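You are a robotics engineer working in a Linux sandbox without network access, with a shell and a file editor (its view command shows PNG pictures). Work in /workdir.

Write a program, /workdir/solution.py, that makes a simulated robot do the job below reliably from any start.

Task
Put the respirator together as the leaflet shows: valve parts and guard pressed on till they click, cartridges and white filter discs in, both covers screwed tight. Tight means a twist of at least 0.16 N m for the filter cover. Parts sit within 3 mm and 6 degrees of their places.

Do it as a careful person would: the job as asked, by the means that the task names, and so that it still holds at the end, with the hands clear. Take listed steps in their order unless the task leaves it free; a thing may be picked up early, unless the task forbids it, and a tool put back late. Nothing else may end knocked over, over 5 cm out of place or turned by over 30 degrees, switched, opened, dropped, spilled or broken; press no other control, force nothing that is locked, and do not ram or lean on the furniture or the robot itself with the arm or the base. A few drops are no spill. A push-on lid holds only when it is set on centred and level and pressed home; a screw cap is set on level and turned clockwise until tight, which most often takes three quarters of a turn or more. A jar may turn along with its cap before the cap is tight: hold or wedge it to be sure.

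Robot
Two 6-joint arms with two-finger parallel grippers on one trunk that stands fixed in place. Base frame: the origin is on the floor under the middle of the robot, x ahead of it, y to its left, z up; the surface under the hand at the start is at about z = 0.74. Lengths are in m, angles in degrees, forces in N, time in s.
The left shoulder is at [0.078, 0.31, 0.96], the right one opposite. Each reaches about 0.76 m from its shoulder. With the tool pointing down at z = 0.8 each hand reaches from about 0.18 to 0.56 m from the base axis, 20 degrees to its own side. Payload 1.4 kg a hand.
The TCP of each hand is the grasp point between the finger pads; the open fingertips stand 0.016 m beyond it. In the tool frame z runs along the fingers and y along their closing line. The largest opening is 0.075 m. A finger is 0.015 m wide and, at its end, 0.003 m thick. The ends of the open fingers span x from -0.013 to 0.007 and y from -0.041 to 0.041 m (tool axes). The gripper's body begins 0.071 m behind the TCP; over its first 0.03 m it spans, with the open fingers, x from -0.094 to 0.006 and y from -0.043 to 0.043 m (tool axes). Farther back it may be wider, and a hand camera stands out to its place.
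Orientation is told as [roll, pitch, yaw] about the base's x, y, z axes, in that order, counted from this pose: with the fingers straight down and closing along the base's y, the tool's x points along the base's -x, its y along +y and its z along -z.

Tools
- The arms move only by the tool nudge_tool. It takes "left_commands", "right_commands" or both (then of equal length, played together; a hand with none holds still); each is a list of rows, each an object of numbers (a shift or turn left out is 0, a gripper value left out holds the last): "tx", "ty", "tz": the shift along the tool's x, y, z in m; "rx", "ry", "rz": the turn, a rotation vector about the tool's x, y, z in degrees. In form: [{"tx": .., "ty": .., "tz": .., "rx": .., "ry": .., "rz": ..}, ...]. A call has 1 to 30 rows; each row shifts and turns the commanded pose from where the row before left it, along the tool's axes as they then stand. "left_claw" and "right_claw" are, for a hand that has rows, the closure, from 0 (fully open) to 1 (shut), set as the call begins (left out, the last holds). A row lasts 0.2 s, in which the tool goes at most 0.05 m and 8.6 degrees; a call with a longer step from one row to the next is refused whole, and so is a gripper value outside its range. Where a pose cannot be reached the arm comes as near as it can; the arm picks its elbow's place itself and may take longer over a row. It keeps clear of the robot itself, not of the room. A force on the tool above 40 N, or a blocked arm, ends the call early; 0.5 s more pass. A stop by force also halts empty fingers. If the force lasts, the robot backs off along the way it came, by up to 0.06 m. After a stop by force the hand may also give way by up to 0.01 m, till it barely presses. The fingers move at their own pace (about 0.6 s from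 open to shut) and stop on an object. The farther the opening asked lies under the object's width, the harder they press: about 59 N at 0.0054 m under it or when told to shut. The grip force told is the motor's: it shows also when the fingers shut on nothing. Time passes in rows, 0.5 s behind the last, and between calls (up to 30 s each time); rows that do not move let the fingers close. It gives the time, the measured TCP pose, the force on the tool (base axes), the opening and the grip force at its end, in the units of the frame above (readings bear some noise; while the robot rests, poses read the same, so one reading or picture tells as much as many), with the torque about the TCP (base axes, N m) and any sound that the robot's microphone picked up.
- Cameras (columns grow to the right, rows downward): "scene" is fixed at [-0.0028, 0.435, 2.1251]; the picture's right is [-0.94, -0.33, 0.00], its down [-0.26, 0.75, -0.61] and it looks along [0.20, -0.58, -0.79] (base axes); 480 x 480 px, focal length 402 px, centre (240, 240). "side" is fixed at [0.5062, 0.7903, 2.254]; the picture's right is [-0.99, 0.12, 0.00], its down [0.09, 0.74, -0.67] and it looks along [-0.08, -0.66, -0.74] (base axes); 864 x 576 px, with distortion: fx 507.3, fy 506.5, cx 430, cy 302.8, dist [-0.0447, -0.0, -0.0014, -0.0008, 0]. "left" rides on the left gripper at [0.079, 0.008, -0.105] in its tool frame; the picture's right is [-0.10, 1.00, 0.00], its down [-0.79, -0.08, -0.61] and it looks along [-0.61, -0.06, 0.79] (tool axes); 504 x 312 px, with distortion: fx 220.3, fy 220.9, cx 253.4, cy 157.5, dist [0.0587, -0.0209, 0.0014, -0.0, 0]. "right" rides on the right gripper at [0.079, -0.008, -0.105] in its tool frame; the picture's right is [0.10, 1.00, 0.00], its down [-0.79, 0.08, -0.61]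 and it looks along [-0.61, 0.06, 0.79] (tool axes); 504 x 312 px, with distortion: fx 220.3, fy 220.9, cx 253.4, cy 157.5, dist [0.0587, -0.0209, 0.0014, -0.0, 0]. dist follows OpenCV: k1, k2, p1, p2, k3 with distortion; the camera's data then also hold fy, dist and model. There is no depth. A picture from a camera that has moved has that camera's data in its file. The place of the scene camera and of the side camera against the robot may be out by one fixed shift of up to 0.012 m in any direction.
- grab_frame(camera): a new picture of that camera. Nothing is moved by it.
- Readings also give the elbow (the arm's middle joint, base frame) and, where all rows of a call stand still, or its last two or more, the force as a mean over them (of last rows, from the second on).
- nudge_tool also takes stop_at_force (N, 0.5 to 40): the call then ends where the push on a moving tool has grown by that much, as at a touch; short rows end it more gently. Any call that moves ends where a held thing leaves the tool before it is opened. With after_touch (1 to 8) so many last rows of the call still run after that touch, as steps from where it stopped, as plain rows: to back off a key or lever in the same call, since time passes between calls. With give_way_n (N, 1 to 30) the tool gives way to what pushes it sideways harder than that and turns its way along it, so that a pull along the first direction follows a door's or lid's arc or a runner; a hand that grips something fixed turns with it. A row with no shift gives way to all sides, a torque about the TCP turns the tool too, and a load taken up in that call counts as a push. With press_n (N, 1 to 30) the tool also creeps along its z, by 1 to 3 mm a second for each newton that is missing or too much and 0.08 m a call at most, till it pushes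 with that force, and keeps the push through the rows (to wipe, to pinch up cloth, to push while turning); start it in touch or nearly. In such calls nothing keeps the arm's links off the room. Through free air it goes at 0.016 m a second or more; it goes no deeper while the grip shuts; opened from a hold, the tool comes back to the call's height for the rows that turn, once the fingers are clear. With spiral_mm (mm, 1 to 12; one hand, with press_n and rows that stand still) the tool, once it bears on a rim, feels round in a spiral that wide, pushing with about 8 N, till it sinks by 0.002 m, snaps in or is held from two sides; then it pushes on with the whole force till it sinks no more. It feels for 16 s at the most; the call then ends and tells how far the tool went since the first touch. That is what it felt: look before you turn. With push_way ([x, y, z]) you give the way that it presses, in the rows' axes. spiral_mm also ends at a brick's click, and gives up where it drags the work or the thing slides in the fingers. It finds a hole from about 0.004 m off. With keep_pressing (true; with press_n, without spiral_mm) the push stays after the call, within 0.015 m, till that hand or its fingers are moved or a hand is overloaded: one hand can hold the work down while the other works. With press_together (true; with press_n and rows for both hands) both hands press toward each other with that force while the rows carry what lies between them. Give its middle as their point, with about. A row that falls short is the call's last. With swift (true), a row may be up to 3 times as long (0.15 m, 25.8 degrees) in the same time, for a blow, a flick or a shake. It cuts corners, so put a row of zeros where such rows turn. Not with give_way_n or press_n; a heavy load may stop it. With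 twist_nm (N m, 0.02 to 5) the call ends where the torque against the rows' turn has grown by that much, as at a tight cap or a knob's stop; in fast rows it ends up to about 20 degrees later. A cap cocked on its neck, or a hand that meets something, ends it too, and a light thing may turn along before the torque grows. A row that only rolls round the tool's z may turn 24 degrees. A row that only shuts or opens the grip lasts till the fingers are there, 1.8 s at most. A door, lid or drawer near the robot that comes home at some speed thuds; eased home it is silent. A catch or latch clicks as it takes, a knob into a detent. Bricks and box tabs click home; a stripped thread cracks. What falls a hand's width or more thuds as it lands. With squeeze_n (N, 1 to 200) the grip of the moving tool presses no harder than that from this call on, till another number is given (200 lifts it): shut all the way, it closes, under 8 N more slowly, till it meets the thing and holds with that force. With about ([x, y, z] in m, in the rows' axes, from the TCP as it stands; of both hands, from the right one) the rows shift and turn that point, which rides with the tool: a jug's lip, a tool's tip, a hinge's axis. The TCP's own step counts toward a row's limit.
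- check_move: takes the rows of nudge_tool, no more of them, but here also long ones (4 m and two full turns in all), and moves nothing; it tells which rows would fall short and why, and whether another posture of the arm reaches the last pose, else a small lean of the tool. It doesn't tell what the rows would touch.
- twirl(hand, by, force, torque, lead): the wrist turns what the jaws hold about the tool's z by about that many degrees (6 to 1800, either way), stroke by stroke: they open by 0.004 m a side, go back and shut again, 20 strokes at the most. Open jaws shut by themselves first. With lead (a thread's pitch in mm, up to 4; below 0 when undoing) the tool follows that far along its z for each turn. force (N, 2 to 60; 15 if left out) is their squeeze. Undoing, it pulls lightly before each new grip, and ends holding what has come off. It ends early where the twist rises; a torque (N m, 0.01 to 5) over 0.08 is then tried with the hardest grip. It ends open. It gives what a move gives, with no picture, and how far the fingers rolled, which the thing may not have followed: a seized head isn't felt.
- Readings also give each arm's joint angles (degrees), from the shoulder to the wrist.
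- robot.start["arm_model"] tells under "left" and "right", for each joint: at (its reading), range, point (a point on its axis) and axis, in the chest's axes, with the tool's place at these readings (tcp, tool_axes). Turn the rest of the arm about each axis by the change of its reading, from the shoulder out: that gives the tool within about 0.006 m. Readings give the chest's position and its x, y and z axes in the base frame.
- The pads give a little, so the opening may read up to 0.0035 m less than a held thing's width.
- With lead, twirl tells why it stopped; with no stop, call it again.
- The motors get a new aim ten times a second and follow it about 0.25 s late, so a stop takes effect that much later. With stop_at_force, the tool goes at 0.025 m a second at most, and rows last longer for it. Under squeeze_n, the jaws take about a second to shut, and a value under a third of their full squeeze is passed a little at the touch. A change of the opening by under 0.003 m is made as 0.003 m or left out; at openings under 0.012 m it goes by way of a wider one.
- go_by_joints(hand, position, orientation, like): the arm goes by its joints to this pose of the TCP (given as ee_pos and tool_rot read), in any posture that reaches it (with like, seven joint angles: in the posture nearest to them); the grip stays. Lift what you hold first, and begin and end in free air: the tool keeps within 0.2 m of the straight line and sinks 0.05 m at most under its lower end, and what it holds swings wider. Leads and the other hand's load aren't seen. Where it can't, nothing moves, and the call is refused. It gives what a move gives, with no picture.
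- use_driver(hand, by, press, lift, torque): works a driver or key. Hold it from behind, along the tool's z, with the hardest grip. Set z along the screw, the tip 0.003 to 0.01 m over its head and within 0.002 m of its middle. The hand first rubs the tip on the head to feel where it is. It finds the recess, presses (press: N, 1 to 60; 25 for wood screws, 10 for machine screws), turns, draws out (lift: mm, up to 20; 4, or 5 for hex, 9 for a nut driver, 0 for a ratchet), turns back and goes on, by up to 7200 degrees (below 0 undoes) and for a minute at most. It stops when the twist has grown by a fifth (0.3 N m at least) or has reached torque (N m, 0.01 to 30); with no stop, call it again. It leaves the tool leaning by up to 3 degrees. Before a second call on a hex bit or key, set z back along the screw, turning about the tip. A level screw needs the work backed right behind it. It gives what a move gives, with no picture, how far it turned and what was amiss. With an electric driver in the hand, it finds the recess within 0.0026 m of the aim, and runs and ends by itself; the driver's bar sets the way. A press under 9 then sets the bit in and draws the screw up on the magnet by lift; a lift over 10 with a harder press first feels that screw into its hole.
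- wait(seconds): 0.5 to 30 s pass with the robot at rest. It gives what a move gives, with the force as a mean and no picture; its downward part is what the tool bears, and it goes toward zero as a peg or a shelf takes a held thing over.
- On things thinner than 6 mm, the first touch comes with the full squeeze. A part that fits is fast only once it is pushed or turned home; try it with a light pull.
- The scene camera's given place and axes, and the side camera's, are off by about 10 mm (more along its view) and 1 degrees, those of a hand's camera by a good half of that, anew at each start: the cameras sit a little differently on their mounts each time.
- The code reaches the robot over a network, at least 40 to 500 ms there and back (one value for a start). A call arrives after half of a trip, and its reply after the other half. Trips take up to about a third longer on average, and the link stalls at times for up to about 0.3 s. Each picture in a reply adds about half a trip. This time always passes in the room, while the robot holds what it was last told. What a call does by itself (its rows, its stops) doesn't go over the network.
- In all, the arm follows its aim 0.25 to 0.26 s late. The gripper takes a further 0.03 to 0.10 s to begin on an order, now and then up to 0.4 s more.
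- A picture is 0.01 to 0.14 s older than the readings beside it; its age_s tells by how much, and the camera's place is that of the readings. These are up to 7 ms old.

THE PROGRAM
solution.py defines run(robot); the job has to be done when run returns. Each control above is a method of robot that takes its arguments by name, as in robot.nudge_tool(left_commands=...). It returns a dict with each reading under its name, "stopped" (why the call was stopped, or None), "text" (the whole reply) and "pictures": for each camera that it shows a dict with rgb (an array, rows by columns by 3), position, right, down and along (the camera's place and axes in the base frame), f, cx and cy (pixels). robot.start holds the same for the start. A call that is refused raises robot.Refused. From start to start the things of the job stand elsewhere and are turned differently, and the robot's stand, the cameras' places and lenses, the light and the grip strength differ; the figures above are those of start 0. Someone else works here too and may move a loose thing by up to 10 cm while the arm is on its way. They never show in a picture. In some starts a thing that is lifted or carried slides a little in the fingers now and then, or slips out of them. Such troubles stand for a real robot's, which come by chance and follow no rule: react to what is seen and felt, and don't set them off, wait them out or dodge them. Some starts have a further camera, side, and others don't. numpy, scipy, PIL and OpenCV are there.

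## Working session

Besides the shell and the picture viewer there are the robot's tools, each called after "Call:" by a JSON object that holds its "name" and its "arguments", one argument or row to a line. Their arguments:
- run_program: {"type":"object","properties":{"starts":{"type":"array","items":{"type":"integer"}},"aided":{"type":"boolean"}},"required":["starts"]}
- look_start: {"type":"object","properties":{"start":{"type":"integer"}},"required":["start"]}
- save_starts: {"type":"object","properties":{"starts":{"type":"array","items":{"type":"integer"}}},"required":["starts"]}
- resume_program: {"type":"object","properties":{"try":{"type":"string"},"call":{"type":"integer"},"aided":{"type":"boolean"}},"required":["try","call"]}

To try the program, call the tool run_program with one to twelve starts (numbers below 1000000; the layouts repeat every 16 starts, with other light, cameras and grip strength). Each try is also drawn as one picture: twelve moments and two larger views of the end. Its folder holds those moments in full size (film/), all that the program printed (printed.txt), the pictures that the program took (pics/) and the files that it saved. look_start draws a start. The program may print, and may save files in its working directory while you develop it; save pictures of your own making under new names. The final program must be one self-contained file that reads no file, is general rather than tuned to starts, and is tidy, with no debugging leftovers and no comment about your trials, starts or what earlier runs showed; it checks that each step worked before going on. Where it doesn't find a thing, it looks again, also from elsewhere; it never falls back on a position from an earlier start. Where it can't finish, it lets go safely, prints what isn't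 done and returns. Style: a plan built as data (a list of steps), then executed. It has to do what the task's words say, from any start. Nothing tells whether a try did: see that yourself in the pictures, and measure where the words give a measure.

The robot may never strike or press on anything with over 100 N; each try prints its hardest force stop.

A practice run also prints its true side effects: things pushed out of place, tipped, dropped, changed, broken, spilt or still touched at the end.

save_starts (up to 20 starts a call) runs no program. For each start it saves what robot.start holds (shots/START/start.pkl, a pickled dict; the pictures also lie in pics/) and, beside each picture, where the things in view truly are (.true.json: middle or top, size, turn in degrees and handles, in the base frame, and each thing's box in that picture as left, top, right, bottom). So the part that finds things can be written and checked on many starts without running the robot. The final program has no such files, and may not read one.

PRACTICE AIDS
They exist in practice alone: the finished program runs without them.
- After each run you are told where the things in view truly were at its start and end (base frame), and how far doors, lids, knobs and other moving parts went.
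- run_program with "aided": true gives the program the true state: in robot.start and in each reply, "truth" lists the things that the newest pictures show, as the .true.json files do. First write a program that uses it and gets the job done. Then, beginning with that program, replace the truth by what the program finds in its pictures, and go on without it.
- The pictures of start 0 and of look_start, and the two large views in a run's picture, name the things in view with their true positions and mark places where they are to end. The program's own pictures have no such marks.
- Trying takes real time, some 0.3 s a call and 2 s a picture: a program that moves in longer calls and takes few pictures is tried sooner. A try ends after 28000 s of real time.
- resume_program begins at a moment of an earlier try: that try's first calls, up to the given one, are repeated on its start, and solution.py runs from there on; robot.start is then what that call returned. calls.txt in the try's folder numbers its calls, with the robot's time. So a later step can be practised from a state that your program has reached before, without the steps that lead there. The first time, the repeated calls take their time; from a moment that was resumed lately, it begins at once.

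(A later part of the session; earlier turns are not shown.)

```bash
cd /workdir; cat src/f_*.py src/g_*.py
```

```text
# ---------------------------------------------------------------- moving

ROW_KEYS = ("tx", "ty", "tz", "rx", "ry", "rz")
JOINT_LAG = np.array([0.22, 0.7, 0.2, 0.38, 0.35, 0.28]) * DEG   # how far a joint trails its command
IDLE_LAG = np.array([1.5, 0.6, 5, 0.6, 0.6, 1.5])                # how much of that a resting joint may keep
JOINT_SAG = np.array([0, 0.1, 0, 0.15, 0, 0]) * DEG
JOINT_STIFFNESS = np.array([80, 80, 80, 10, 10, 10.0])   # N m a radian
FULL_OPENING = 0.075
HOVER_Z = 0.91


class Trouble(Exception):
    """A step did not work out."""


def row(start, move):
    return dict(zip(ROW_KEYS, np.r_[move[:3] @ start.R, move[3:] @ start.R / DEG].tolist()))


class Arm:
    """Drives one arm. Poses given to it are true ones; 'command' is in terms of the readings."""

    def __init__(self, scene, hand):
        self.scene, self.hand = scene, hand
        self.command, self.command_known = read_pose(scene.reply, hand), False
        self.tool = Tool(scene.belief, hand, inverse(hand, self.command)[0])
        self.pivot = (arm_base(hand) + JOINT_POINTS[0])[:2]
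        self.held = None
        self.release = FULL_OPENING     # the opening that frees what it works on

    def reading(self, name):
        return self.scene.reply[f"{self.hand}_{name}"]

    def bearing(self, point):
        x, y = point[:2] - self.pivot
        return np.arctan2(y, x)

    def distance(self, points):
        return np.linalg.norm(points[..., :2] - self.pivot, axis=-1)

    def slack(self, pose):
        """By how many degrees a pose is within reach."""
        q, stretch = self.tool.joints_for(pose)
        return min((q - JOINT_LOW).min() / DEG, (JOINT_HIGH - q).min() / DEG, stretch / MM - 3)

    def raised(self, pose, z=HOVER_Z):
        """A pose at no less than this height, leaning outward as much as it must to be in reach."""
        tries = [Pose([*pose.t[:2], max(pose.t[2], z)], rot(rot(UP * self.bearing(pose.t)) @ [0, -lean, 0]) @ pose.R)
                 for lean in np.arange(0, 25, 2) * DEG]
        return next((each for each in tries if self.slack(each) > 1.5), max(tries, key=self.slack))

    def clears_body(self, pose):
        """Whether the robot's own check lets the hand go down to this pose, with the other arm out of the way."""
        self.scene.park(self.scene.arms[OTHER[self.hand]])
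        above, goal = (forward(self.hand, self.tool.joints_for(each)[0])[0] for each in (self.raised(pose), pose))
        rows = [row(self.command, self.command.step_to(above)), row(above, above.step_to(goal))]
        return "no clear posture" not in self.scene.robot.check_move(**{self.hand + "_commands": rows})["text"]

    def send(self, commands=(), still=1, opening=None, pace=1.0, may_stop=False, **options):
        """Runs the command through these poses; returns why the robot stopped, if it did and may."""
        rows = []
        for goal in commands:
            move = self.command.step_to(goal)
            count = int(np.ceil(max(norm(move[:3]) / 0.04 / pace, norm(move[3:]) / (7.5 * DEG) / pace, 1)))
            for _ in range(count):
                rows.append(row(self.command, move / count))
                self.command = self.command.nudged(move / count)
        rows += [{}] * still
        if opening is not None:
            options[self.hand + "_claw"] = float(np.clip(1 - opening / FULL_OPENING, 0, 1))
        for first in range(0, len(rows), 30):
            reply = self.scene.call("nudge_tool", **{self.hand + "_commands": rows[first:first + 30]}, **options)
            why = reply["stopped"] or next((key for key in reply if "out of reach" in key), None)
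            if why:
                self.command, self.command_known = read_pose(reply, self.hand), "now the measured one" in why
                if not may_stop:
                    raise Trouble(f"the {self.hand} arm stopped: {why}")
                return why
        return None

    def aim(self, q, before):
        """The command under which the joints, coming from 'before', come to rest at q."""
        q = q - JOINT_SAG + JOINT_LAG * np.clip((q - before) / (0.4 * DEG), -1, 1)
        return forward(self.hand, np.clip(q, JOINT_LOW, JOINT_HIGH))[0]

    def line(self, pose, **options):
        """Straight to a pose."""
        if self.slack(pose) < -1:
            raise Trouble(f"the {self.hand} arm does not reach")
        return self.send([self.aim(self.tool.joints_for(pose)[0], self.tool.q)], **options)

    def rise(self, z=HOVER_Z, pace=0.6):
        """Straight up; in free air the robot's command is then set anew if a stop has left it in doubt."""
        now = self.tool.pose
        if now.t[2] < z - 0.012:
            steps = [self.raised(now, height) for height in (min(now.t[2] + 0.03, z), z)]
            self.send([self.aim(self.tool.joints_for(pose)[0], self.tool.q) for pose in steps], pace=pace)
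        if not self.command_known:
            command = read_pose(self.scene.reply, self.hand)
            self.scene.call("go_by_joints", hand=self.hand, position=self.reading("ee_pos"),
                            orientation=self.reading("tool_rot"), like=self.reading("joint angles"))
            self.command, self.command_known = command, True

    def travel(self, pose, z=HOVER_Z, **options):
        """Up to a safe height and over to above a pose, with all joints turning evenly."""
        self.rise(z)
        start, goal = self.tool.q, self.tool.joints_for(self.raised(pose, z))[0]
        if np.abs(goal - start).max() > 2 * DEG or options:
            count = int(np.abs(goal - start).max() / (6 * DEG)) + 1
            path = [forward(self.hand, start + (goal - start) * i / count)[0] for i in range(1, count)]
            self.send(path + [self.aim(goal, start)], **options)

    def miss(self, pose, point):
        """By how much a point of the hand is off the place that it has at the given pose."""
        return pose(point) - self.tool.pose(point)

    def trim(self, pose, point, within=0.5 * MM, over=1.2 * MM, tries=8):
        """Brings a point of the hand to its place at the pose, over a short way and with little force; it may
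        stay 'over' too high and 2 mm too low. Only the shoulder and two wrist joints move, as they stick the least."""
        for _ in range(tries):
            miss = self.miss(pose, point)
            joints = [3, 4] if -over < miss[2] < 2 * MM else [1, 3, 4]
            if len(joints) == 2 and norm(miss[:2]) < within:
                break
            now, jacobian, _ = forward(self.hand, self.tool.q)
            turns = np.zeros(6)
            turns[joints] = np.linalg.solve(carried(jacobian, now.R @ point)[:len(joints), joints], miss[:len(joints)])
            way = np.sign(turns) * (np.abs(turns) > 0.06 * DEG)
            rest = self.tool.q - JOINT_SAG
            lag = (inverse(self.hand, self.command)[0] - rest) / JOINT_LAG
            idle = np.clip(lag, -IDLE_LAG, IDLE_LAG)
            poised = rest + JOINT_LAG * np.where(way, way * np.clip(way * lag, 0.85, 2), idle)
            path = np.linspace(poised, poised + turns * np.abs(way), int(norm(miss) / (2.5 * MM)) + 2)[1:]
            self.send([forward(self.hand, q)[0] for q in np.clip(path, JOINT_LOW, JOINT_HIGH)])
        return self.miss(pose, point)

    def pushing(self, q, point, force):
        """The command under which the arm, held up at q, pushes with this force at a point of the hand."""
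        now, jacobian, _ = forward(self.hand, q + self.tool.error[:6])
        torques = force @ carried(jacobian, now.R @ point)[:3]
        return forward(self.hand, np.clip(q - JOINT_SAG + torques / JOINT_STIFFNESS, JOINT_LOW, JOINT_HIGH))[0]

    def relax(self):
        """Stops pushing."""
        self.send([forward(self.hand, self.tool.q - JOINT_SAG)[0]], still=2, pace=0.4, may_stop=True)

# ---------------------------------------------------------------- keeping track of the scene

INVENTORY = ("facepiece", "cover", "cover", "cartridge", "cartridge", "white", "white",
             "blue", "blue", "orange", "guard", "seat")
# Places to look from: x, y toward the hand's own side, z, heading toward that side and lean in degrees.
LOOKOUTS = ((0.24, 0.30, 0.94, 0, 0), (0.24, 0.10, 0.95, 0, 0), (0.36, 0.05, 0.95, -15, 6),
            (0.46, 0.10, 0.94, -10, 20), (0.50, 0.32, 0.93, 0, 20), (0.37, 0.31, 0.94, 12, 8))
PARK = (0.24, 0.42, 0.98, 0, 0)


def lookout(hand, x, y, z, heading, lean):
    return Pose([x, y * SIDE[hand], z], tool_axes(heading * DEG * SIDE[hand], lean * DEG))


def cells(points):
    """The map cells under these points."""
    i, j = np.rint((points[..., :2] - GRID[0, 0]) / CELL).astype(int).T
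    return np.clip(i, 0, len(GRID_X) - 1), np.clip(j, 0, len(GRID_Y) - 1)


class Scene:
    """The robot with its two arms, and what it knows of the things before it."""

    def __init__(self, robot):
        self.robot, self.reply = robot, robot.start
        self.clicks = 0
        self.belief = Belief()
        self.arms = {hand: Arm(self, hand) for hand in HANDS}
        self.parts = [Part(self.belief, kind) for kind in INVENTORY]
        self.face = self.parts[0]
        self.board = self.ground = self.view = self.face_stood = None

    def call(self, name, **arguments):
        self.reply = getattr(self.robot, name)(**arguments)
        self.clicks += any(sound in str(self.reply.get("heard")) for sound in ("snap", "click"))
        for hand, arm in self.arms.items():
            arm.tool.moved_to(inverse(hand, read_pose(self.reply, hand))[0])
            arm.tool.opening = arm.reading("gripper_width")
        return self.reply

    def fitted(self, site):
        """The parts at a site, from the lowest up."""
        return sorted((part for part in self.parts if part.site == site), key=lambda part: part.middle[2])

    def look(self, arm, search=False):
        """Takes a picture and measures the parts in it; with search, it also seeks those that are missing.
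        Tells for each part whether it showed, or None if it was out of sight."""
        picture = self.robot.grab_frame(camera=arm.hand)["pictures"][arm.hand]
        view = self.view = View(arm.tool, picture, [each.tool for each in self.arms.values()])
        view.mask_hands()
        if search and not arm.held and arm.tool.opening > 0.025:
            view.measure_fingers()
        shown = dict.fromkeys(self.parts)
        for _ in range(2):
            for part in self.belief.parts:
                if not part.firm and not shown[part]:
                    shown[part] = view.measure(part)
        for part in self.belief.parts:
            if shown[part]:
                part.seen, part.missed = part.seen + 1, 0
            elif shown[part] is False:
                part.missed += 1
        if search:
            self.search(view, shown)
        return shown

    def search(self, view, shown):
        overhead = Overhead(view)
        for kind in dict.fromkeys(INVENTORY):
            wanted = [part for part in self.parts if part.kind == kind and part.parent is None
                      and not shown[part] and (part.missed or part.seen < 2)]
            if not wanted:
                continue
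            places = overhead.facepiece_places(self.tops()) if kind == "facepiece" else overhead.places(kind)
            for pose in places:
                part = min(wanted, key=lambda part: norm(part.pose.t - pose.t) if part.seen else 0.15, default=None)
                if part and self.try_at(view, part, pose, shown):
                    shown[part] = True
                    wanted.remove(part)
            for part in wanted:
                if part.missed > min(part.seen, 2):
                    part.seen = 0

    def tops(self):
        """What shows at each site of the facepiece, and at what height."""
        tops = {"port": ("port", PORT_AT[2] * MM)} | dict.fromkeys(CUPS, ("cup", CUP_AT[0][2] * MM))
        for site in SITES:
            for part in self.fitted(site):
                if part.kind != "blue":
                    tops[site] = (part.kind, part.local.t[2])
        return tops

    def crowded(self, part, shown):
        """Whether another part stands where this one is thought to be."""
        for other in self.belief.parts:
            if other is not part and other.parent is None and not other.missed:
                room = 0.75 * (RADIUS[part.kind] + RADIUS[other.kind])
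                if other.kind == part.kind and not shown[other]:
                    room += 0.04
                if norm((other.pose.t - part.pose.t)[:2]) < room:
                    return True
        return False

    def try_at(self, view, part, pose, shown):
        """Takes it that the part stands about at this pose if the picture bears that out."""
        before = self.belief.snapshot()
        part.seen, part.missed = 1, 0
        if part is self.face:
            part.restart(pose, doubt((40, 40, 0.4), (0.3, 0.3, 15)))
            found = view.measure(part, doubt(4, (2, 2, 4)), 0.7)
        else:
            part.restart(pose, doubt((40, 40, 5), (9, 9, 20)))
            found = (not self.crowded(part, shown) and view.measure(part, doubt(4, (8, 8, 20)), 0.84)
                     and not self.crowded(part, shown))
        if not found:
            self.belief.restore(before)
        return found

    def level(self, part, z, surely=True):
        """Takes in that a part stands upright at this height; unless surely, only if the pictures agree."""
        upright = Pose([*part.pose.t[:2], z], turn_onto(part.pose.R[:, 2], UP) @ part.pose.R)
        rows = np.diag(1 / doubt(0.6, 0.4))[2:5]
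        miss, spread = rows @ upright.step_to(part.pose), rows @ part.spread() @ rows.T
        if surely or (np.trace(spread) > 3 and miss @ np.linalg.solve(spread + 25 * np.eye(3), miss) < 12):
            self.belief.observe(part, None, upright, rows)

    def settle(self):
        """Parts that lie wholly on the board or the table are level with it."""
        for part in self.belief.parts:
            under = self.ground[np.linalg.norm(GRID - part.pose.t[:2], axis=2) < RADIUS[part.kind] + 0.006]
            if part.parent is None and len(under) and np.ptp(under) < MM:
                self.level(part, under[0], surely=False)

    def park(self, arm):
        arm.travel(lookout(arm.hand, *PARK))

    def survey(self, parts, least=0):
        """Looks from one place after another, at least so many times, until these parts are well known."""
        views = []
        for x_off, y_off, z_off in ((0, 0, 0), (0.03, 0.07, -0.02), (-0.02, -0.05, -0.02)):
            spots = [(arm, lookout(hand, *spot).shifted([x_off, y_off * SIDE[hand], z_off]))
                     for hand, arm in self.arms.items() for spot in LOOKOUTS]
            if self.board:
                spots.sort(key=lambda spot: min(norm(spot[1].t + [0.08, 0, 0] - part.pose.t) for part in parts))
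            for arm, pose in spots:
                if len(views) >= least and all(part.seen > 1 and not part.missed for part in parts):
                    return views
                self.park(self.arms[OTHER[arm.hand]])
                arm.travel(pose, opening=None if arm.held else FULL_OPENING * (pose.t[0] < 0.3))
                self.look(arm, search=True)
                views.append(self.view)
        lost = [NAMES[part.kind] for part in parts if not part.seen]
        if lost:
            raise Trouble("cannot find the " + " or the ".join(lost))
        return views

    def terrain(self, without=()):
        """A height map of all that lies about."""
        heights = self.ground.copy()
        for part in self.belief.parts:
            if part not in without and part.parent not in without:
                near = np.linalg.norm(GRID - part.middle[:2], axis=2) < RADIUS[part.kind] + 0.01
                eye = part.pose.t + 20 * UP
                rays = np.insert(GRID[near] - eye[:2], 2, -20, axis=1)
                for lathe in SHAPES[part.kind]:
                    far = lathe.hit(part.pose.inv()(eye), rays @ part.pose.R)[0]
                    heights[near] = np.maximum(heights[near], eye[2] - 20 * far)
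        return heights
```

```bash
cd /workdir; cat src/h_*.py
```

```text
# ---------------------------------------------------------------- choosing grips and places

TIP = np.array([-1, 0, 10]) * MM    # the point between the pads that takes hold
FINGERTIPS = np.array([[5, 0, 15], [-7.5, 0, 14]]) * MM
# In mm: the width gripped, the gap beside each open finger, the heights of the fingertips and of the
# top over the foot. In degrees: the hand's lean, best and steepest for fitting. The squeeze in N.
# In mm over the board: the height of the foot just clear of its site, and when it sits there;
# and how much higher it may seem to rest.
Handling = namedtuple("Handling", "width gap low top lean steepest squeeze above seated leeway")
HANDLING = {"facepiece": Handling(62, 6.5, 59, 97, 10, 45, 60, 0, 0, 0),
            "seat": Handling(30, 8, 7, 22, 12, 22, 45, 61, 52, 4),
            "orange": Handling(13, 7, 3, 12, 12, 25, 4, 77, 67, 3),
            "guard": Handling(39, 8, 18, 33, 12, 22, 45, 75, 50, 4),
            "blue": Handling(13, 7, 3, 12, 18, 28, 4, 70, 54, 3.5),
            "cartridge": Handling(57, 7, 17, 26, 8, 20, 30, 82.5, 66, 3),
            "white": Handling(56, 7, -1.5, 3, 10, 20, 6, 97, 93.5, 2),
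            "cover": Handling(69, 3, 12, 33, 8, 20, 30, 102, 75.5, 1.8)}
Grip = namedtuple("Grip", "cost arm part site how heading lean")
Strokes = namedtuple("Strokes", "score arm lean first last holder fork")
TURNING_Z, FORK_Z = 95 * MM, 64 * MM    # heights of the TIP over the board


def hand_cloud(hand, opening):
    """Points all over a hand, with some air round its body."""
    lumps = hand_hulls(hand, opening)
    padded = [lump + 6 * MM * np.sign(lump - lump.mean(0)) for lump in lumps[4:]]
    return np.vstack([filled(lump, 4) for lump in lumps[:4] + padded])


class Room:
    """Tells how near a hand comes to what lies about."""

    def __init__(self, heights):
        self.layers = np.array([cv2.dilate(heights, cv2.getStructuringElement(cv2.MORPH_ELLIPSE, (size, size)))
                                for size in (3, 5, 7, 11)])

    def cost(self, points):
        i, j = cells(points)
        return (np.inf, 4, 1.5, 0.5, 0)[(self.layers[:, i, j] < points[:, 2]).all(1).sum()]


def grip_pose(grip, up=0.0):
    """The hand's pose for a grip, or so many mm short of it."""
    axes, pose = tool_axes(grip.heading, grip.lean * DEG), grip.part.pose
    dip = -((FINGERTIPS - TIP) @ axes.T)[:, 2].min()
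    foot = Pose(pose(SITES.get(grip.site, 0 * UP)), turn_onto(UP, pose.R[:, 2]))
    along = min(up, grip.how.top - grip.how.low + 6)
    return (foot @ Pose(UP * ((grip.how.low + along) * MM + dip) - axes @ TIP, axes)).shifted(UP * (up - along) * MM)


def holding(arm, in_hand, point, turn=0.0, tilt=0.0):
    """The hand's pose that has a held part upright with its foot at a point; the hand heads straight out
    from its arm but for 'turn'. With tilt, hand and part lean so much less."""
    axis = in_hand.R[:, 2]
    axes = tool_axes(arm.bearing(point) + turn, np.arctan2(-axis[0], -axis[2]))
    axes = turn_onto(axes @ axis, UP) @ axes
    axes = rot(axes[:, 1] * tilt) @ axes
    return Pose(point - axes @ in_hand.t, axes)


def grips(scene, part, site=None, how=None):
    """All ways to take a part, or the facepiece by one of its sites."""
    how = how or HANDLING[part.kind]
    room = Room(scene.terrain(without=() if site else (part,)))
    found = []
    for arm in scene.arms.values():
        cloud = hand_cloud(arm.hand, (how.width + 2 * how.gap) * MM)
        centre = part.pose(SITES.get(site, 0 * UP))
        for turn, more in product(range(-100, 101, 10), range(-30, 51, 4)) if arm.distance(centre) < 0.72 else ():
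            grip = Grip(0, arm, part, site, how, arm.bearing(centre) + turn * DEG, how.lean + more + 2)
            if not -18 < grip.lean < 62:
                continue
            poses = grip_pose(grip), grip_pose(grip, how.top - how.low + 6)
            slack = min(map(arm.slack, poses))
            if slack > 2:
                near = max(room.cost(pose(cloud) + UP * max(1.5 - how.low, 0) * MM) for pose in poses)
                cost = abs(grip.lean - how.lean) / 8 + abs(turn) / 60 + near + max(5 - slack, 0) / 3
                found += [grip._replace(cost=cost)] * bool(np.isfinite(near))
    return sorted(found, key=lambda grip: grip.cost)


def first_clear(options, what):
    """The first of these (grip, ...) that the robot's own body is not in the way of."""
    for option in options[:40]:
        if option[0].arm.clears_body(grip_pose(option[0])):
            return option
    raise Trouble("no way to take the " + what)


def serves(scene, arm, in_hand, how, site):
    """By how many degrees an arm reaches a site with a part held so."""
    return min(arm.slack(holding(arm, in_hand, scene.face.pose(SITES[site] + UP * z * MM)))
               for z in (how.seated, how.above + 8))


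def choose_grip(scene, parts, sites):
    """The best grip on one of these parts and the site for it; no site if it has to be taken anew on the way."""
    options = []
    for part in parts:
        slacks = {}
        for grip in grips(scene, part):
            options.append((grip._replace(cost=grip.cost + 20), None))
            for site in sites if 0 <= grip.lean <= grip.how.steepest else ():
                key = grip.arm, grip.lean, site
                if key not in slacks:
                    slacks[key] = serves(scene, grip.arm, grip_pose(grip).inv() @ part.pose, grip.how, site)
                if slacks[key] > 2:
                    stretch = grip.arm.distance(scene.face.pose(SITES[site]))
                    options.append((grip._replace(cost=grip.cost + 15 * stretch + max(5 - slacks[key], 0) / 2), site))
    return first_clear(sorted(options, key=lambda option: option[0].cost), NAMES[parts[0].kind])


def distance_map(blocked):
    return cv2.distanceTransform(np.uint8(~blocked), cv2.DIST_L2, 5) * CELL


def choose_rest(scene, arm, taker):
    """Where on the board a hand can put its part down for 'taker' to have it within easy reach: the arguments
    of holding()."""
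    part, heights = arm.held, scene.terrain(without=(arm.held,))
    places = GRID[::5, ::5].reshape(-1, 2)
    flat = distance_map(np.abs(scene.ground - BOARD_Z) > MM)[cells(places)] - RADIUS[part.kind]
    free = distance_map(heights > STAND_Z + MM)[cells(places)] - RADIUS[part.kind]
    costs = (np.abs(taker.distance(places) - 0.36) + 0.1 * np.linalg.norm(places - part.pose.t[:2], axis=1)
             + 2 * np.maximum(0.05 - free, 0) + np.maximum(0.33 - places[:, 0], 0))
    good = (flat > 0.008) & (free > 0.015)
    room, cloud = Room(heights), hand_cloud(arm.hand, arm.release)
    for tilt in np.array([0, 10, 20, 30]) * DEG:
        for place, turn in product(places[good][np.argsort(costs[good])[:150]], np.array([0, 35, -35]) * DEG):
            point = np.r_[place, BOARD_Z + RADIUS[part.kind] * np.sin(tilt)]
            pose = holding(arm, part.local, point, turn, tilt)
            if arm.slack(pose) > 3 and room.cost(pose(cloud) + 4 * MM * UP) == 0 and arm.clears_body(pose):
                return point, turn, tilt
    raise Trouble("no place to put the " + NAMES[part.kind])


def strain(scene, places, turn, sites):
    """How far the arms have to stretch for these sites with the facepiece at each of these places."""
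    left, right = ([arm.distance(places + (turn @ SITES[site])[:2]) for site in sites] for arm in scene.arms.values())
    if sites == PORT:
        return np.minimum(left[0], right[0]) - 0.035
    return np.minimum(np.maximum(left[0], right[1]), np.maximum(left[1], right[0])) + 0.12 * turn[0, 0] ** 2


def choose_shift(scene, sites):
    """A grip on the facepiece and a better pose for it, unless these sites are handy as it stands."""
    face = scene.face
    now = strain(scene, face.pose.t[:2], face.pose.R, sites)
    if now < (0.485 if any(part.kind == "white" and part.site for part in scene.parts) else 0.468):
        return None
    heights = scene.terrain(without=(face,))
    places = GRID[::3, ::3][scene.ground[::3, ::3] == np.float32(BOARD_Z)]
    edge = distance_map(scene.ground < BOARD_Z - MM)
    fixed, loose = distance_map(scene.ground > BOARD_Z + MM), distance_map(heights > scene.ground + MM)
    goals = []
    for angle in np.arange(-170, 181, 10) * DEG:
        turn, free = turn_onto(face.pose.R[:, 2], UP) @ face.pose.R @ rot(UP * angle), np.inf
        for centre, radius, foot in FOOTPRINT:
            under = cells(places + (turn @ centre)[:2] * MM)
            free = np.minimum(free, loose[under] - radius * MM - 0.018)
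            if foot:
                free = np.minimum(free, np.minimum(fixed[under] - 0.008, edge[under] + 0.004) - radius * MM)
        stretch = strain(scene, places, turn, sites)
        costs = (np.maximum(stretch, 0.435) + 0.5 * np.maximum(0.015 - free, 0) + 0.008 * abs(angle)
                 + 0.02 * np.linalg.norm(places - face.pose.t[:2], axis=1) + np.maximum(0.37 - places[:, 0], 0))
        costs[(free < 0) | (stretch > now - 0.012)] = np.inf
        goals += [(costs[i], Pose([*places[i], BOARD_Z], turn)) for i in np.argsort(costs)[:1] if np.isfinite(costs[i])]
    ways = []
    for site in CUPS if goals else ():
        covers = [part for part in scene.fitted(site) if part.kind == "cover"]
        if not covers or covers[0].firm:
            how = HANDLING["facepiece"]
            ways += grips(scene, face, site, how._replace(width=69, gap=3, low=82, top=103) if covers else how)
    room, options = Room(heights), []
    for (cost, goal), grip in product(sorted(goals, key=lambda goal: goal[0])[:14], sorted(ways, key=lambda way: way.cost)[:150]):
        pose = goal @ face.pose.inv() @ grip_pose(grip)
        if grip.arm.slack(pose) > 4 and room.cost(pose(hand_cloud(grip.arm.hand, FULL_OPENING))) == 0:
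            options.append((grip._replace(cost=cost + 0.002 * grip.cost), goal, pose))
    for grip, goal, pose in sorted(options, key=lambda option: option[0].cost)[:40]:
        if grip.arm.clears_body(grip_pose(grip)) and grip.arm.clears_body(pose):
            return grip, goal
    return None


def at_site(scene, site, z, heading, lean):
    """The hand's pose with its TIP on the axis of a site."""
    axes = tool_axes(heading, lean * DEG)
    return Pose(scene.face.pose(SITES[site] + UP * z) - axes @ TIP, axes)


def fork_pose(scene, site, heading, lean, back=0.0):
    """The pose of a hand whose open fingers fork round the cup at a site, or so many mm short of it."""
    way = rot(UP * heading) @ [-1, 0, 0.3]
    return at_site(scene, site, FORK_Z, heading, lean).shifted(way * back * MM)


def choose_strokes(scene, site):
    """How one hand turns the cover at a site while the other's open fingers fork round the other cup."""
    far = CUPS[1 - CUPS.index(site)]
    centre = scene.face.pose(SITES[site])
    along = centre - scene.face.pose(SITES[far])
    hand = "left" if along[1] > 0 else "right"
    arm, holder = scene.arms[hand], scene.arms[OTHER[hand]]
    cloud, fork_cloud = (hand_cloud(each.hand, FULL_OPENING) for each in (arm, holder))
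    room, options = Room(scene.terrain(without=(scene.face,))), []
    headings = arm.bearing(centre) + np.arange(110, -111, -5) * DEG
    turning = {lean: [at_site(scene, site, TURNING_Z, heading, lean) for heading in headings] for lean in (5, 10, 15, 20)}
    reached = {lean: [arm.slack(pose) > 2 and arm.slack(pose.shifted(0.022 * UP)) > 0 for pose in poses]
               for lean, poses in turning.items()}
    for fork_lean, aside in product((62, 55, 48), (0, 15, -15, 30, -30)):
        fork_heading = np.arctan2(along[1], along[0]) + aside * DEG
        path = [fork_pose(scene, far, fork_heading, fork_lean, back) for back in (0, 30, 60)]
        if min(map(holder.slack, path)) < 3 or max(room.cost(pose(fork_cloud)) for pose in path) > 0:
            continue
        tree = cKDTree(path[0](fork_cloud))
        for lean, poses in turning.items():
            free = [ok and tree.query(pose(cloud), distance_upper_bound=0.012)[0].min() > 0.012
                    for ok, pose in zip(reached[lean], poses)]
            for first, count in product(range(len(free)), range(5, 20)):
                if sum(free[first:first + count]) == count:
                    ends = headings[first], headings[first + count - 1]
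                    score = 5 * count - 1.5 * lean - 0.5 * abs(aside) - 0.1 * abs(np.mean(ends) - headings.mean()) / DEG
                    options.append(Strokes(score, arm, lean, *ends, holder, (far, fork_heading, fork_lean)))
    if not options:
        raise Trouble("no way to hold the facepiece and turn the cover")
    return max(options, key=lambda strokes: strokes.score)
```

```bash
cd /workdir; cat src/i_*.py
```

```text
# ---------------------------------------------------------------- handling the parts

CREEP = doubt(0.4, 0.4)                         # how a held part may shift between two looks
SLIDE = doubt((1, 1, 0.15), (0.2, 0.2, 1))      # how the facepiece may slide when it is touched
PRESS_FORCES = (9, 14, 19, 24, 28, 32, 35, 38)
CLICKING = ("seat", "orange", "guard", "blue")
TIGHT_TWIST = 0.3                               # N m, well over the 0.16 asked for
TIGHT_HEIGHT = 69.5                             # mm, of the foot of a cover that is screwed home


def watch(scene, arm, *parts, least=None):
    """Looks how the held part sits, and whether these others are still about where they were thought to be."""
    if arm.held:
        arm.held.loosen(CREEP)
    shown = scene.look(arm)
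    for part in parts + (arm.held,):
        if part and shown[part] is False:
            found, before = scene.view.found[part], scene.belief.snapshot()
            part.loosen(doubt(3, 8) if part is arm.held else doubt((4, 4, 0.3), (0.3, 0.3, 5)))
            if scene.view.measure(part, least=least or 0.58, count=1.15 * found.sum()):
                part.missed = 0
                continue
            scene.belief.restore(before)
            if part is not arm.held and not least:
                if found.mean() < 0.4:
                    raise Trouble(f"the {NAMES[part.kind]} has moved")
                part.missed = 0


def close_on(arm, how):
    arm.send(still=9, opening=0, squeeze_n=how.squeeze)
    if not 0.35 * how.width < arm.tool.opening / MM < how.width + 4:
        raise Trouble("the grip missed")


def take(scene, grip):
    """Comes down round a part, grips it and lifts it."""
    arm, part, how = grip.arm, grip.part, grip.how
    clear = how.top - how.low
    scene.park(scene.arms[OTHER[arm.hand]])
    arm.release = min((how.width + 2 * how.gap) * MM, FULL_OPENING)
    arm.travel(grip_pose(grip), opening=arm.release)
    watch(scene, arm, part)
    for up, pace in ((clear + 35, 1), (clear + 7, 0.3)):
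        arm.line(grip_pose(grip, up), pace=pace)
        watch(scene, arm, part)
    arm.trim(grip_pose(grip, clear + 4), TIP, 0.8 * MM, 3 * MM)
    watch(scene, arm, part)
    for up in np.linspace(clear + 4, 0, int((clear + 4) / 8) + 2)[1:]:
        arm.trim(grip_pose(grip, up), TIP, MM, (3 if up else 1.2) * MM, tries=3 if up else 6)
    watch(scene, arm, part)
    if norm(arm.miss(grip_pose(grip), TIP)) > 3.5 * MM:
        raise Trouble("the fingers do not get round the " + NAMES[part.kind])
    close_on(arm, how)
    part.hand_to(arm.tool)
    part.loosen(doubt((0.7, 1.5, 0.7), 3 if how.width < 35 else 1))
    arm.held, part.site = part, None
    watch(scene, arm)
    arm.rise(arm.tool.pose.t[2] + 0.055, pace=0.4)
    watch(scene, arm)


def let_go(scene, arm, opening, onto):
    arm.relax()
    part, arm.held, arm.release = arm.held, None, opening
    part.hand_to(onto)
    arm.send(still=5, opening=opening)


def put_down(scene, arm, pose, z=HOVER_Z):
    """Sets the held part down on the board, with the hand at this pose."""
    part = arm.held
    arm.travel(pose, z, pace=0.6)
    watch(scene, arm)
    arm.line(pose.shifted(12 * MM * UP), pace=0.5)
    watch(scene, arm)
    for up in (5, 0, -3):
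        arm.trim(pose.shifted(up * MM * UP), TIP, 1.5 * MM, tries=3)
    let_go(scene, arm, arm.release, None)
    part.loosen(doubt(3, 12 if abs(part.pose.R[2, 2]) < 0.99 else 4))
    scene.level(part, BOARD_Z)
    arm.rise()
    watch(scene, arm, part)


def unload(scene, arm, taker):
    """Frees a hand: the facepiece goes back to its place, another part to where 'taker' reaches it."""
    if arm.held is scene.face:
        put_down(scene, arm, scene.face_stood @ scene.face.local.inv(), arm.tool.pose.t[2])
    else:
        put_down(scene, arm, holding(arm, arm.held.local, *choose_rest(scene, arm, taker)))


def make_handy(scene, sites):
    """Moves the facepiece to where the arms reach these sites with ease."""
    for _ in range(3):
        shift = choose_shift(scene, sites)
        if not shift:
            return
        grip, goal = shift
        scene.face_stood = scene.face.pose
        take(scene, grip)
        put_down(scene, grip.arm, goal @ scene.face.local.inv(), grip.arm.tool.pose.t[2])


def place_on(scene, part, site):
    """How far a part is off the axis of a site, and the height of its foot, in mm."""
    off = (part.against(scene.face)[0].t - SITES[site]) / MM
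    return norm(off[:2]), off[2]


def lower_in(scene, arm, site):
    """Brings the held part over a site and lowers it until it rests there."""
    part, face = arm.held, scene.face
    how = HANDLING[part.kind]

    def at(z, aside=(0, 0)):
        return holding(arm, part.local, face.pose(SITES[site] + np.r_[aside, z] * MM))

    arm.travel(at(how.above))
    watch(scene, arm, face)
    for up, pace in ((20, 1), (6, 0.25)):
        arm.line(at(how.above + up), pace=pace)
        watch(scene, arm, face)
    if part.missed > 2:
        raise Trouble(f"the {NAMES[part.kind]} has slipped")
    for aside in [(0, 0), (0, 0), *(1.3 * COMPASS[::4]), *(2.3 * COMPASS[2::4])]:
        for _ in range(4):
            arm.trim(at(how.above, aside), part.local.t, over=2.5 * MM)
            watch(scene, arm, face)
            if norm(arm.miss(at(how.above, aside), part.local.t)[:2]) < 0.7 * MM:
                break
        for z in np.linspace(how.above, how.seated, int((how.above - how.seated) / 4.5) + 2)[1:]:
            miss = arm.trim(at(z, aside), part.local.t, 0.7 * MM, (2 if z > how.seated else 1) * MM, tries=3)
            face.loosen(SLIDE)
            watch(scene, arm, face)
            if miss[2] < -3 * MM:
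                break
        if part.kind == "white":
            return
        arm.send([arm.pushing(arm.tool.q, part.local.t, -force * UP) for force in (2, 4, 5)], still=3)
        face.loosen(SLIDE)
        watch(scene, arm, face)
        if place_on(scene, part, site)[1] < how.seated + how.leeway:
            return
        arm.relax()
    raise Trouble(f"the {NAMES[part.kind]} does not go into its place")


def press_home(scene, arm, site):
    """Pushes harder and harder until it clicks. The push slants toward the facepiece's middle, lest it tip."""
    part, clicks = arm.held, scene.clicks
    if HANDLING[part.kind].squeeze < 20:
        arm.send(still=5, opening=0, squeeze_n=20)
    q, start = arm.tool.q, arm.tool.pose.t
    way = -UP - 0.2 * scene.face.pose.R @ SITES[site] / norm(SITES[site]) * (site in CUPS)
    force = 5
    for more in PRESS_FORCES:
        stop = arm.send([arm.pushing(q, part.local.t, way * each) for each in np.linspace(force, more, 4)[1:]],
                        still=3, may_stop=True)
        force = more * (not stop)
        if stop or scene.clicks > clicks or norm(arm.tool.pose.t - start) > 0.025:
            break
    if force:
        arm.send([arm.pushing(q, part.local.t, way * each) for each in np.linspace(force, 0, 6)[1:]], still=2, may_stop=True)
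    scene.face.loosen(3 * SLIDE)
    if scene.clicks == clicks:
        raise Trouble(f"the {NAMES[part.kind]} did not click")


def sweep(arm, start, centre, angle, push=0, **options):
    """Turns the hand from a pose about the upright through a point, pushing down with so many N."""
    q, lag, commands = arm.tool.q, 0, []
    for part in np.linspace(0, angle, int(abs(angle) / (5 * DEG)) + 2)[1:]:
        turn = rot(UP * part)
        before, q = q, arm.tool.joints_for(Pose(centre + turn @ (start.t - centre), turn @ start.R))[0]
        lag = np.clip(lag + 2 * (q - before), -JOINT_LAG, JOINT_LAG)
        commands.append(arm.pushing(q + lag, TIP, -push * UP))
    return arm.send(commands, still=3, **options)


def catch_thread(scene, arm, site):
    """The first little turn, after which the cover stays on."""
    sweep(arm, arm.tool.pose, arm.held.pose.t, -18 * DEG, push=4)
    scene.face.loosen(doubt((3, 3, 0.15), (0.2, 0.2, 6)))


def leave_on(scene, arm, site):
    """Lets go of the part at a site and checks that it sits there."""
    part, face = arm.held, scene.face
    how = HANDLING[part.kind]
    let_go(scene, arm, min((how.width + 10) * MM, FULL_OPENING), face)
    seated = Pose(SITES[site] + UP * how.seated * MM, turn_onto(part.local.R[:, 2], UP) @ part.local.R)
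    part.restart(seated, doubt((3, 3, 0.4) if part.kind == "white" else (0.6, 0.6, 3), 2), face)
    face.loosen(SLIDE)
    part.site, part.missed = site, 0
    watch(scene, arm, face)
    arm.rise()
    watch(scene, arm, face)
    off, height = place_on(scene, part, site)
    if part.kind in CLICKING:
        part.restart(seated, doubt(0, 0), face)
    elif part.missed > 1 or off > 2.4 or height > how.seated + how.leeway:
        part.hand_to(None)
        part.loosen(doubt(4, 6))
        part.site = None
        raise Trouble(f"the {NAMES[part.kind]} does not sit in its place")
    elif part.kind != "cover":
        part.restart(Pose([*part.local.t[:2], seated.t[2]]), doubt(0, 0), face)
    part.firm = part.kind != "cover"


def fit(scene, step):
    """Fits one part of a kind, or at least brings it nearer to that."""
    free = [site for site in step.sites if all(part.kind != step.kind for part in scene.fitted(site))]
    arm = next((arm for arm in scene.arms.values() if arm.held), None)
    if arm and arm.held is scene.face:
        return unload(scene, arm, arm)
    scene.survey([part for part in scene.parts if not part.site and not (arm and part is arm.held)])
    if not arm:
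        scene.settle()
        make_handy(scene, step.sites)
        grip = choose_grip(scene, [part for part in scene.parts if part.kind == step.kind and not part.site], free)[0]
        take(scene, grip)
        arm = grip.arm
    part, how = arm.held, HANDLING[arm.held.kind]
    axis = part.local.R[:, 2]
    handy = (part.kind == step.kind and part.missed < 3 and abs(axis[1]) < 0.2
             and -3 < np.arctan2(-axis[0], -axis[2]) / DEG < how.steepest + 5)
    sites = [site for site in free if handy and serves(scene, arm, part.local, how, site) > 0]
    if not sites:
        places = np.array([scene.face.pose(SITES[site]) for site in free])
        return unload(scene, arm, min(scene.arms.values(), key=lambda each: each.distance(places).min()))
    site = min(sites, key=lambda site: arm.distance(scene.face.pose(SITES[site])))
    scene.park(scene.arms[OTHER[arm.hand]])
    lower_in(scene, arm, site)
    if step.finish:
        step.finish(scene, arm, site)
    leave_on(scene, arm, site)


def leave_fork(scene, holder):
    """Draws a hand that lies low and flat back before it rises."""
    pose = holder.tool.pose
    if pose.R[2, 2] > -0.75 and pose.t[2] < HOVER_Z - 0.03 and not holder.held:
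        back = -pose.R[:, 2] * [1, 1, 0]
        holder.send([Pose(0.05 * back / norm(back) + 0.015 * UP) @ holder.command], pace=0.3, may_stop=True)


def tighten(scene, step):
    """Screws a cover on, stroke by stroke, while the other hand keeps the facepiece from turning along."""
    face, how = scene.face, HANDLING["cover"]
    cover = next(part for part in scene.parts if part.kind == "cover" and part.site and not part.firm)
    for arm in scene.arms.values():
        if arm.held:
            unload(scene, arm, arm)
    scene.survey([part for part in scene.parts if not part.site])
    make_handy(scene, CUPS)
    strokes = choose_strokes(scene, cover.site)
    arm, holder = strokes.arm, strokes.holder

    def ready(up=0):
        return at_site(scene, cover.site, TURNING_Z + up * MM, strokes.first, strokes.lean)

    scene.park(holder)
    arm.release = holder.release = FULL_OPENING
    arm.travel(ready(), opening=FULL_OPENING)
    watch(scene, arm, face)
    holder.travel(fork_pose(scene, *strokes.fork, 70), opening=FULL_OPENING)
    for back, pace in ((70, 0.7), (50, 0.3), (25, 0.2), (0, 0.2)):
        watch(scene, holder, face, least=0.35)
        holder.line(fork_pose(scene, *strokes.fork, back), pace=pace)
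    face.loosen(SLIDE)
    watch(scene, arm, face)
    arm.line(ready(24), pace=0.5)
    watch(scene, arm, face)
    for up in (21, 14, 7):
        arm.trim(ready(up), TIP, 0.8 * MM, 3 * MM, tries=4)
    stops = 0
    for _ in range(int(950 * DEG / (strokes.first - strokes.last)) + 2):
        arm.trim(ready(), TIP, 1.2 * MM, 2.5 * MM, tries=4)
        close_on(arm, how)
        stop = sweep(arm, arm.tool.pose, arm.tool.pose(TIP), strokes.last - strokes.first, push=4,
                     twist_nm=TIGHT_TWIST, may_stop=True)
        arm.relax()
        arm.send(still=4, opening=FULL_OPENING)
        face.loosen(doubt((6, 6, 0.15), (0.2, 0.2, 8)) if stop else doubt((2, 2, 0.15), (0.2, 0.2, 3)))
        cover.loosen(doubt((0, 0, 0.5), 0))
        watch(scene, arm, face, cover)
        stops = (stops + 1) * ("torque" in str(stop))
        if stops == 2:
            break
        heading = np.arctan2(-arm.tool.pose.R[1, 0], -arm.tool.pose.R[0, 0])
        back = (strokes.first - heading + np.pi / 2) % (2 * np.pi) - np.pi / 2
        sweep(arm, at_site(scene, cover.site, TURNING_Z, heading, strokes.lean), ready()(TIP), back)
        face.loosen(SLIDE)
        watch(scene, arm, face)
    if stops < 2 or place_on(scene, cover, cover.site)[1] > TIGHT_HEIGHT + 2:
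        raise Trouble("the cover does not screw on as it should")
    cover.restart(Pose(SITES[cover.site] + UP * TIGHT_HEIGHT * MM), doubt(0, 0), face)
    cover.firm = True
    arm.rise()
    leave_fork(scene, holder)
    scene.park(holder)


def recover(scene):
    """Brings both hands into free air, holding only what they still have."""
    for arm in sorted(scene.arms.values(), key=lambda arm: arm.tool.pose.R[2, 2]):
        part = arm.held
        if part and arm.tool.opening < 0.3 * HANDLING[part.kind].width * MM:
            part.hand_to(None)
            arm.held, part.seen = None, 0
        if not arm.held and arm.tool.pose.t[2] < HOVER_Z - 0.012:
            arm.send(still=5, opening=arm.release, may_stop=True)
        leave_fork(scene, arm)
        arm.rise()


# ---------------------------------------------------------------- the job

def find(scene, step):
    scene.board, scene.ground = find_furniture(scene.survey([scene.face], least=2 * len(LOOKOUTS)))


def done(scene, step):
    if step.skill is find:
        return scene.board is not None
    fitted = [part for part in scene.parts if part.kind == step.kind and part.site]
    return sum(part.firm or step.skill is fit for part in fitted) >= step.count


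Step = namedtuple("Step", "text skill kind sites count finish", defaults=(None,) * 4)
PLAN = [
    Step("find the facepiece and the parts", find),
    Step("press the valve seat into the small port", fit, "seat", PORT, 1, press_home),
    Step("press the orange disc onto the seat's pin", fit, "orange", PORT, 1, press_home),
    Step("press the guard on", fit, "guard", PORT, 1, press_home),
    Step("press a blue disc onto the pin in one cup", fit, "blue", CUPS, 1, press_home),
    Step("press a blue disc onto the pin in the other cup", fit, "blue", CUPS, 2, press_home),
    Step("put one cartridge in", fit, "cartridge", CUPS, 1),
    Step("put the other cartridge in", fit, "cartridge", CUPS, 2),
    Step("lay a white disc on one cartridge", fit, "white", CUPS, 1),
    Step("lay a white disc on the other cartridge", fit, "white", CUPS, 2),
    Step("set one cover on", fit, "cover", CUPS, 1, catch_thread),
    Step("screw that cover tight", tighten, "cover", CUPS, 1),
    Step("set the other cover on", fit, "cover", CUPS, 2, catch_thread),
    Step("screw that cover tight too", tighten, "cover", CUPS, 2),
]
TRIES = 8


def attempt(scene, text, skill, *arguments):
    try:
        skill(scene, *arguments)
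    except (Trouble, scene.robot.Refused) as trouble:
        print(f"{text}: {trouble}")
        return False
    return True


def run(robot):
    scene, tries = Scene(robot), dict.fromkeys(PLAN, 0)
    while True:
        step = next((step for step in PLAN if not done(scene, step)), None)
        if step is None or tries[step] == TRIES:
            break
        tries[step] += 1
        if not attempt(scene, step.text, step.skill, step):
            any(attempt(scene, "get clear", recover) for _ in range(3))
    for arm in scene.arms.values():
        for _ in range(3):
            if arm.held:
                attempt(scene, "put down what is in hand", unload, arm, arm)
        attempt(scene, "draw back", Scene.park, arm)
    left = [step.text for step in PLAN if not done(scene, step)]
    print("Not done: " + "; ".join(left) if left else "The respirator is put together.")
```

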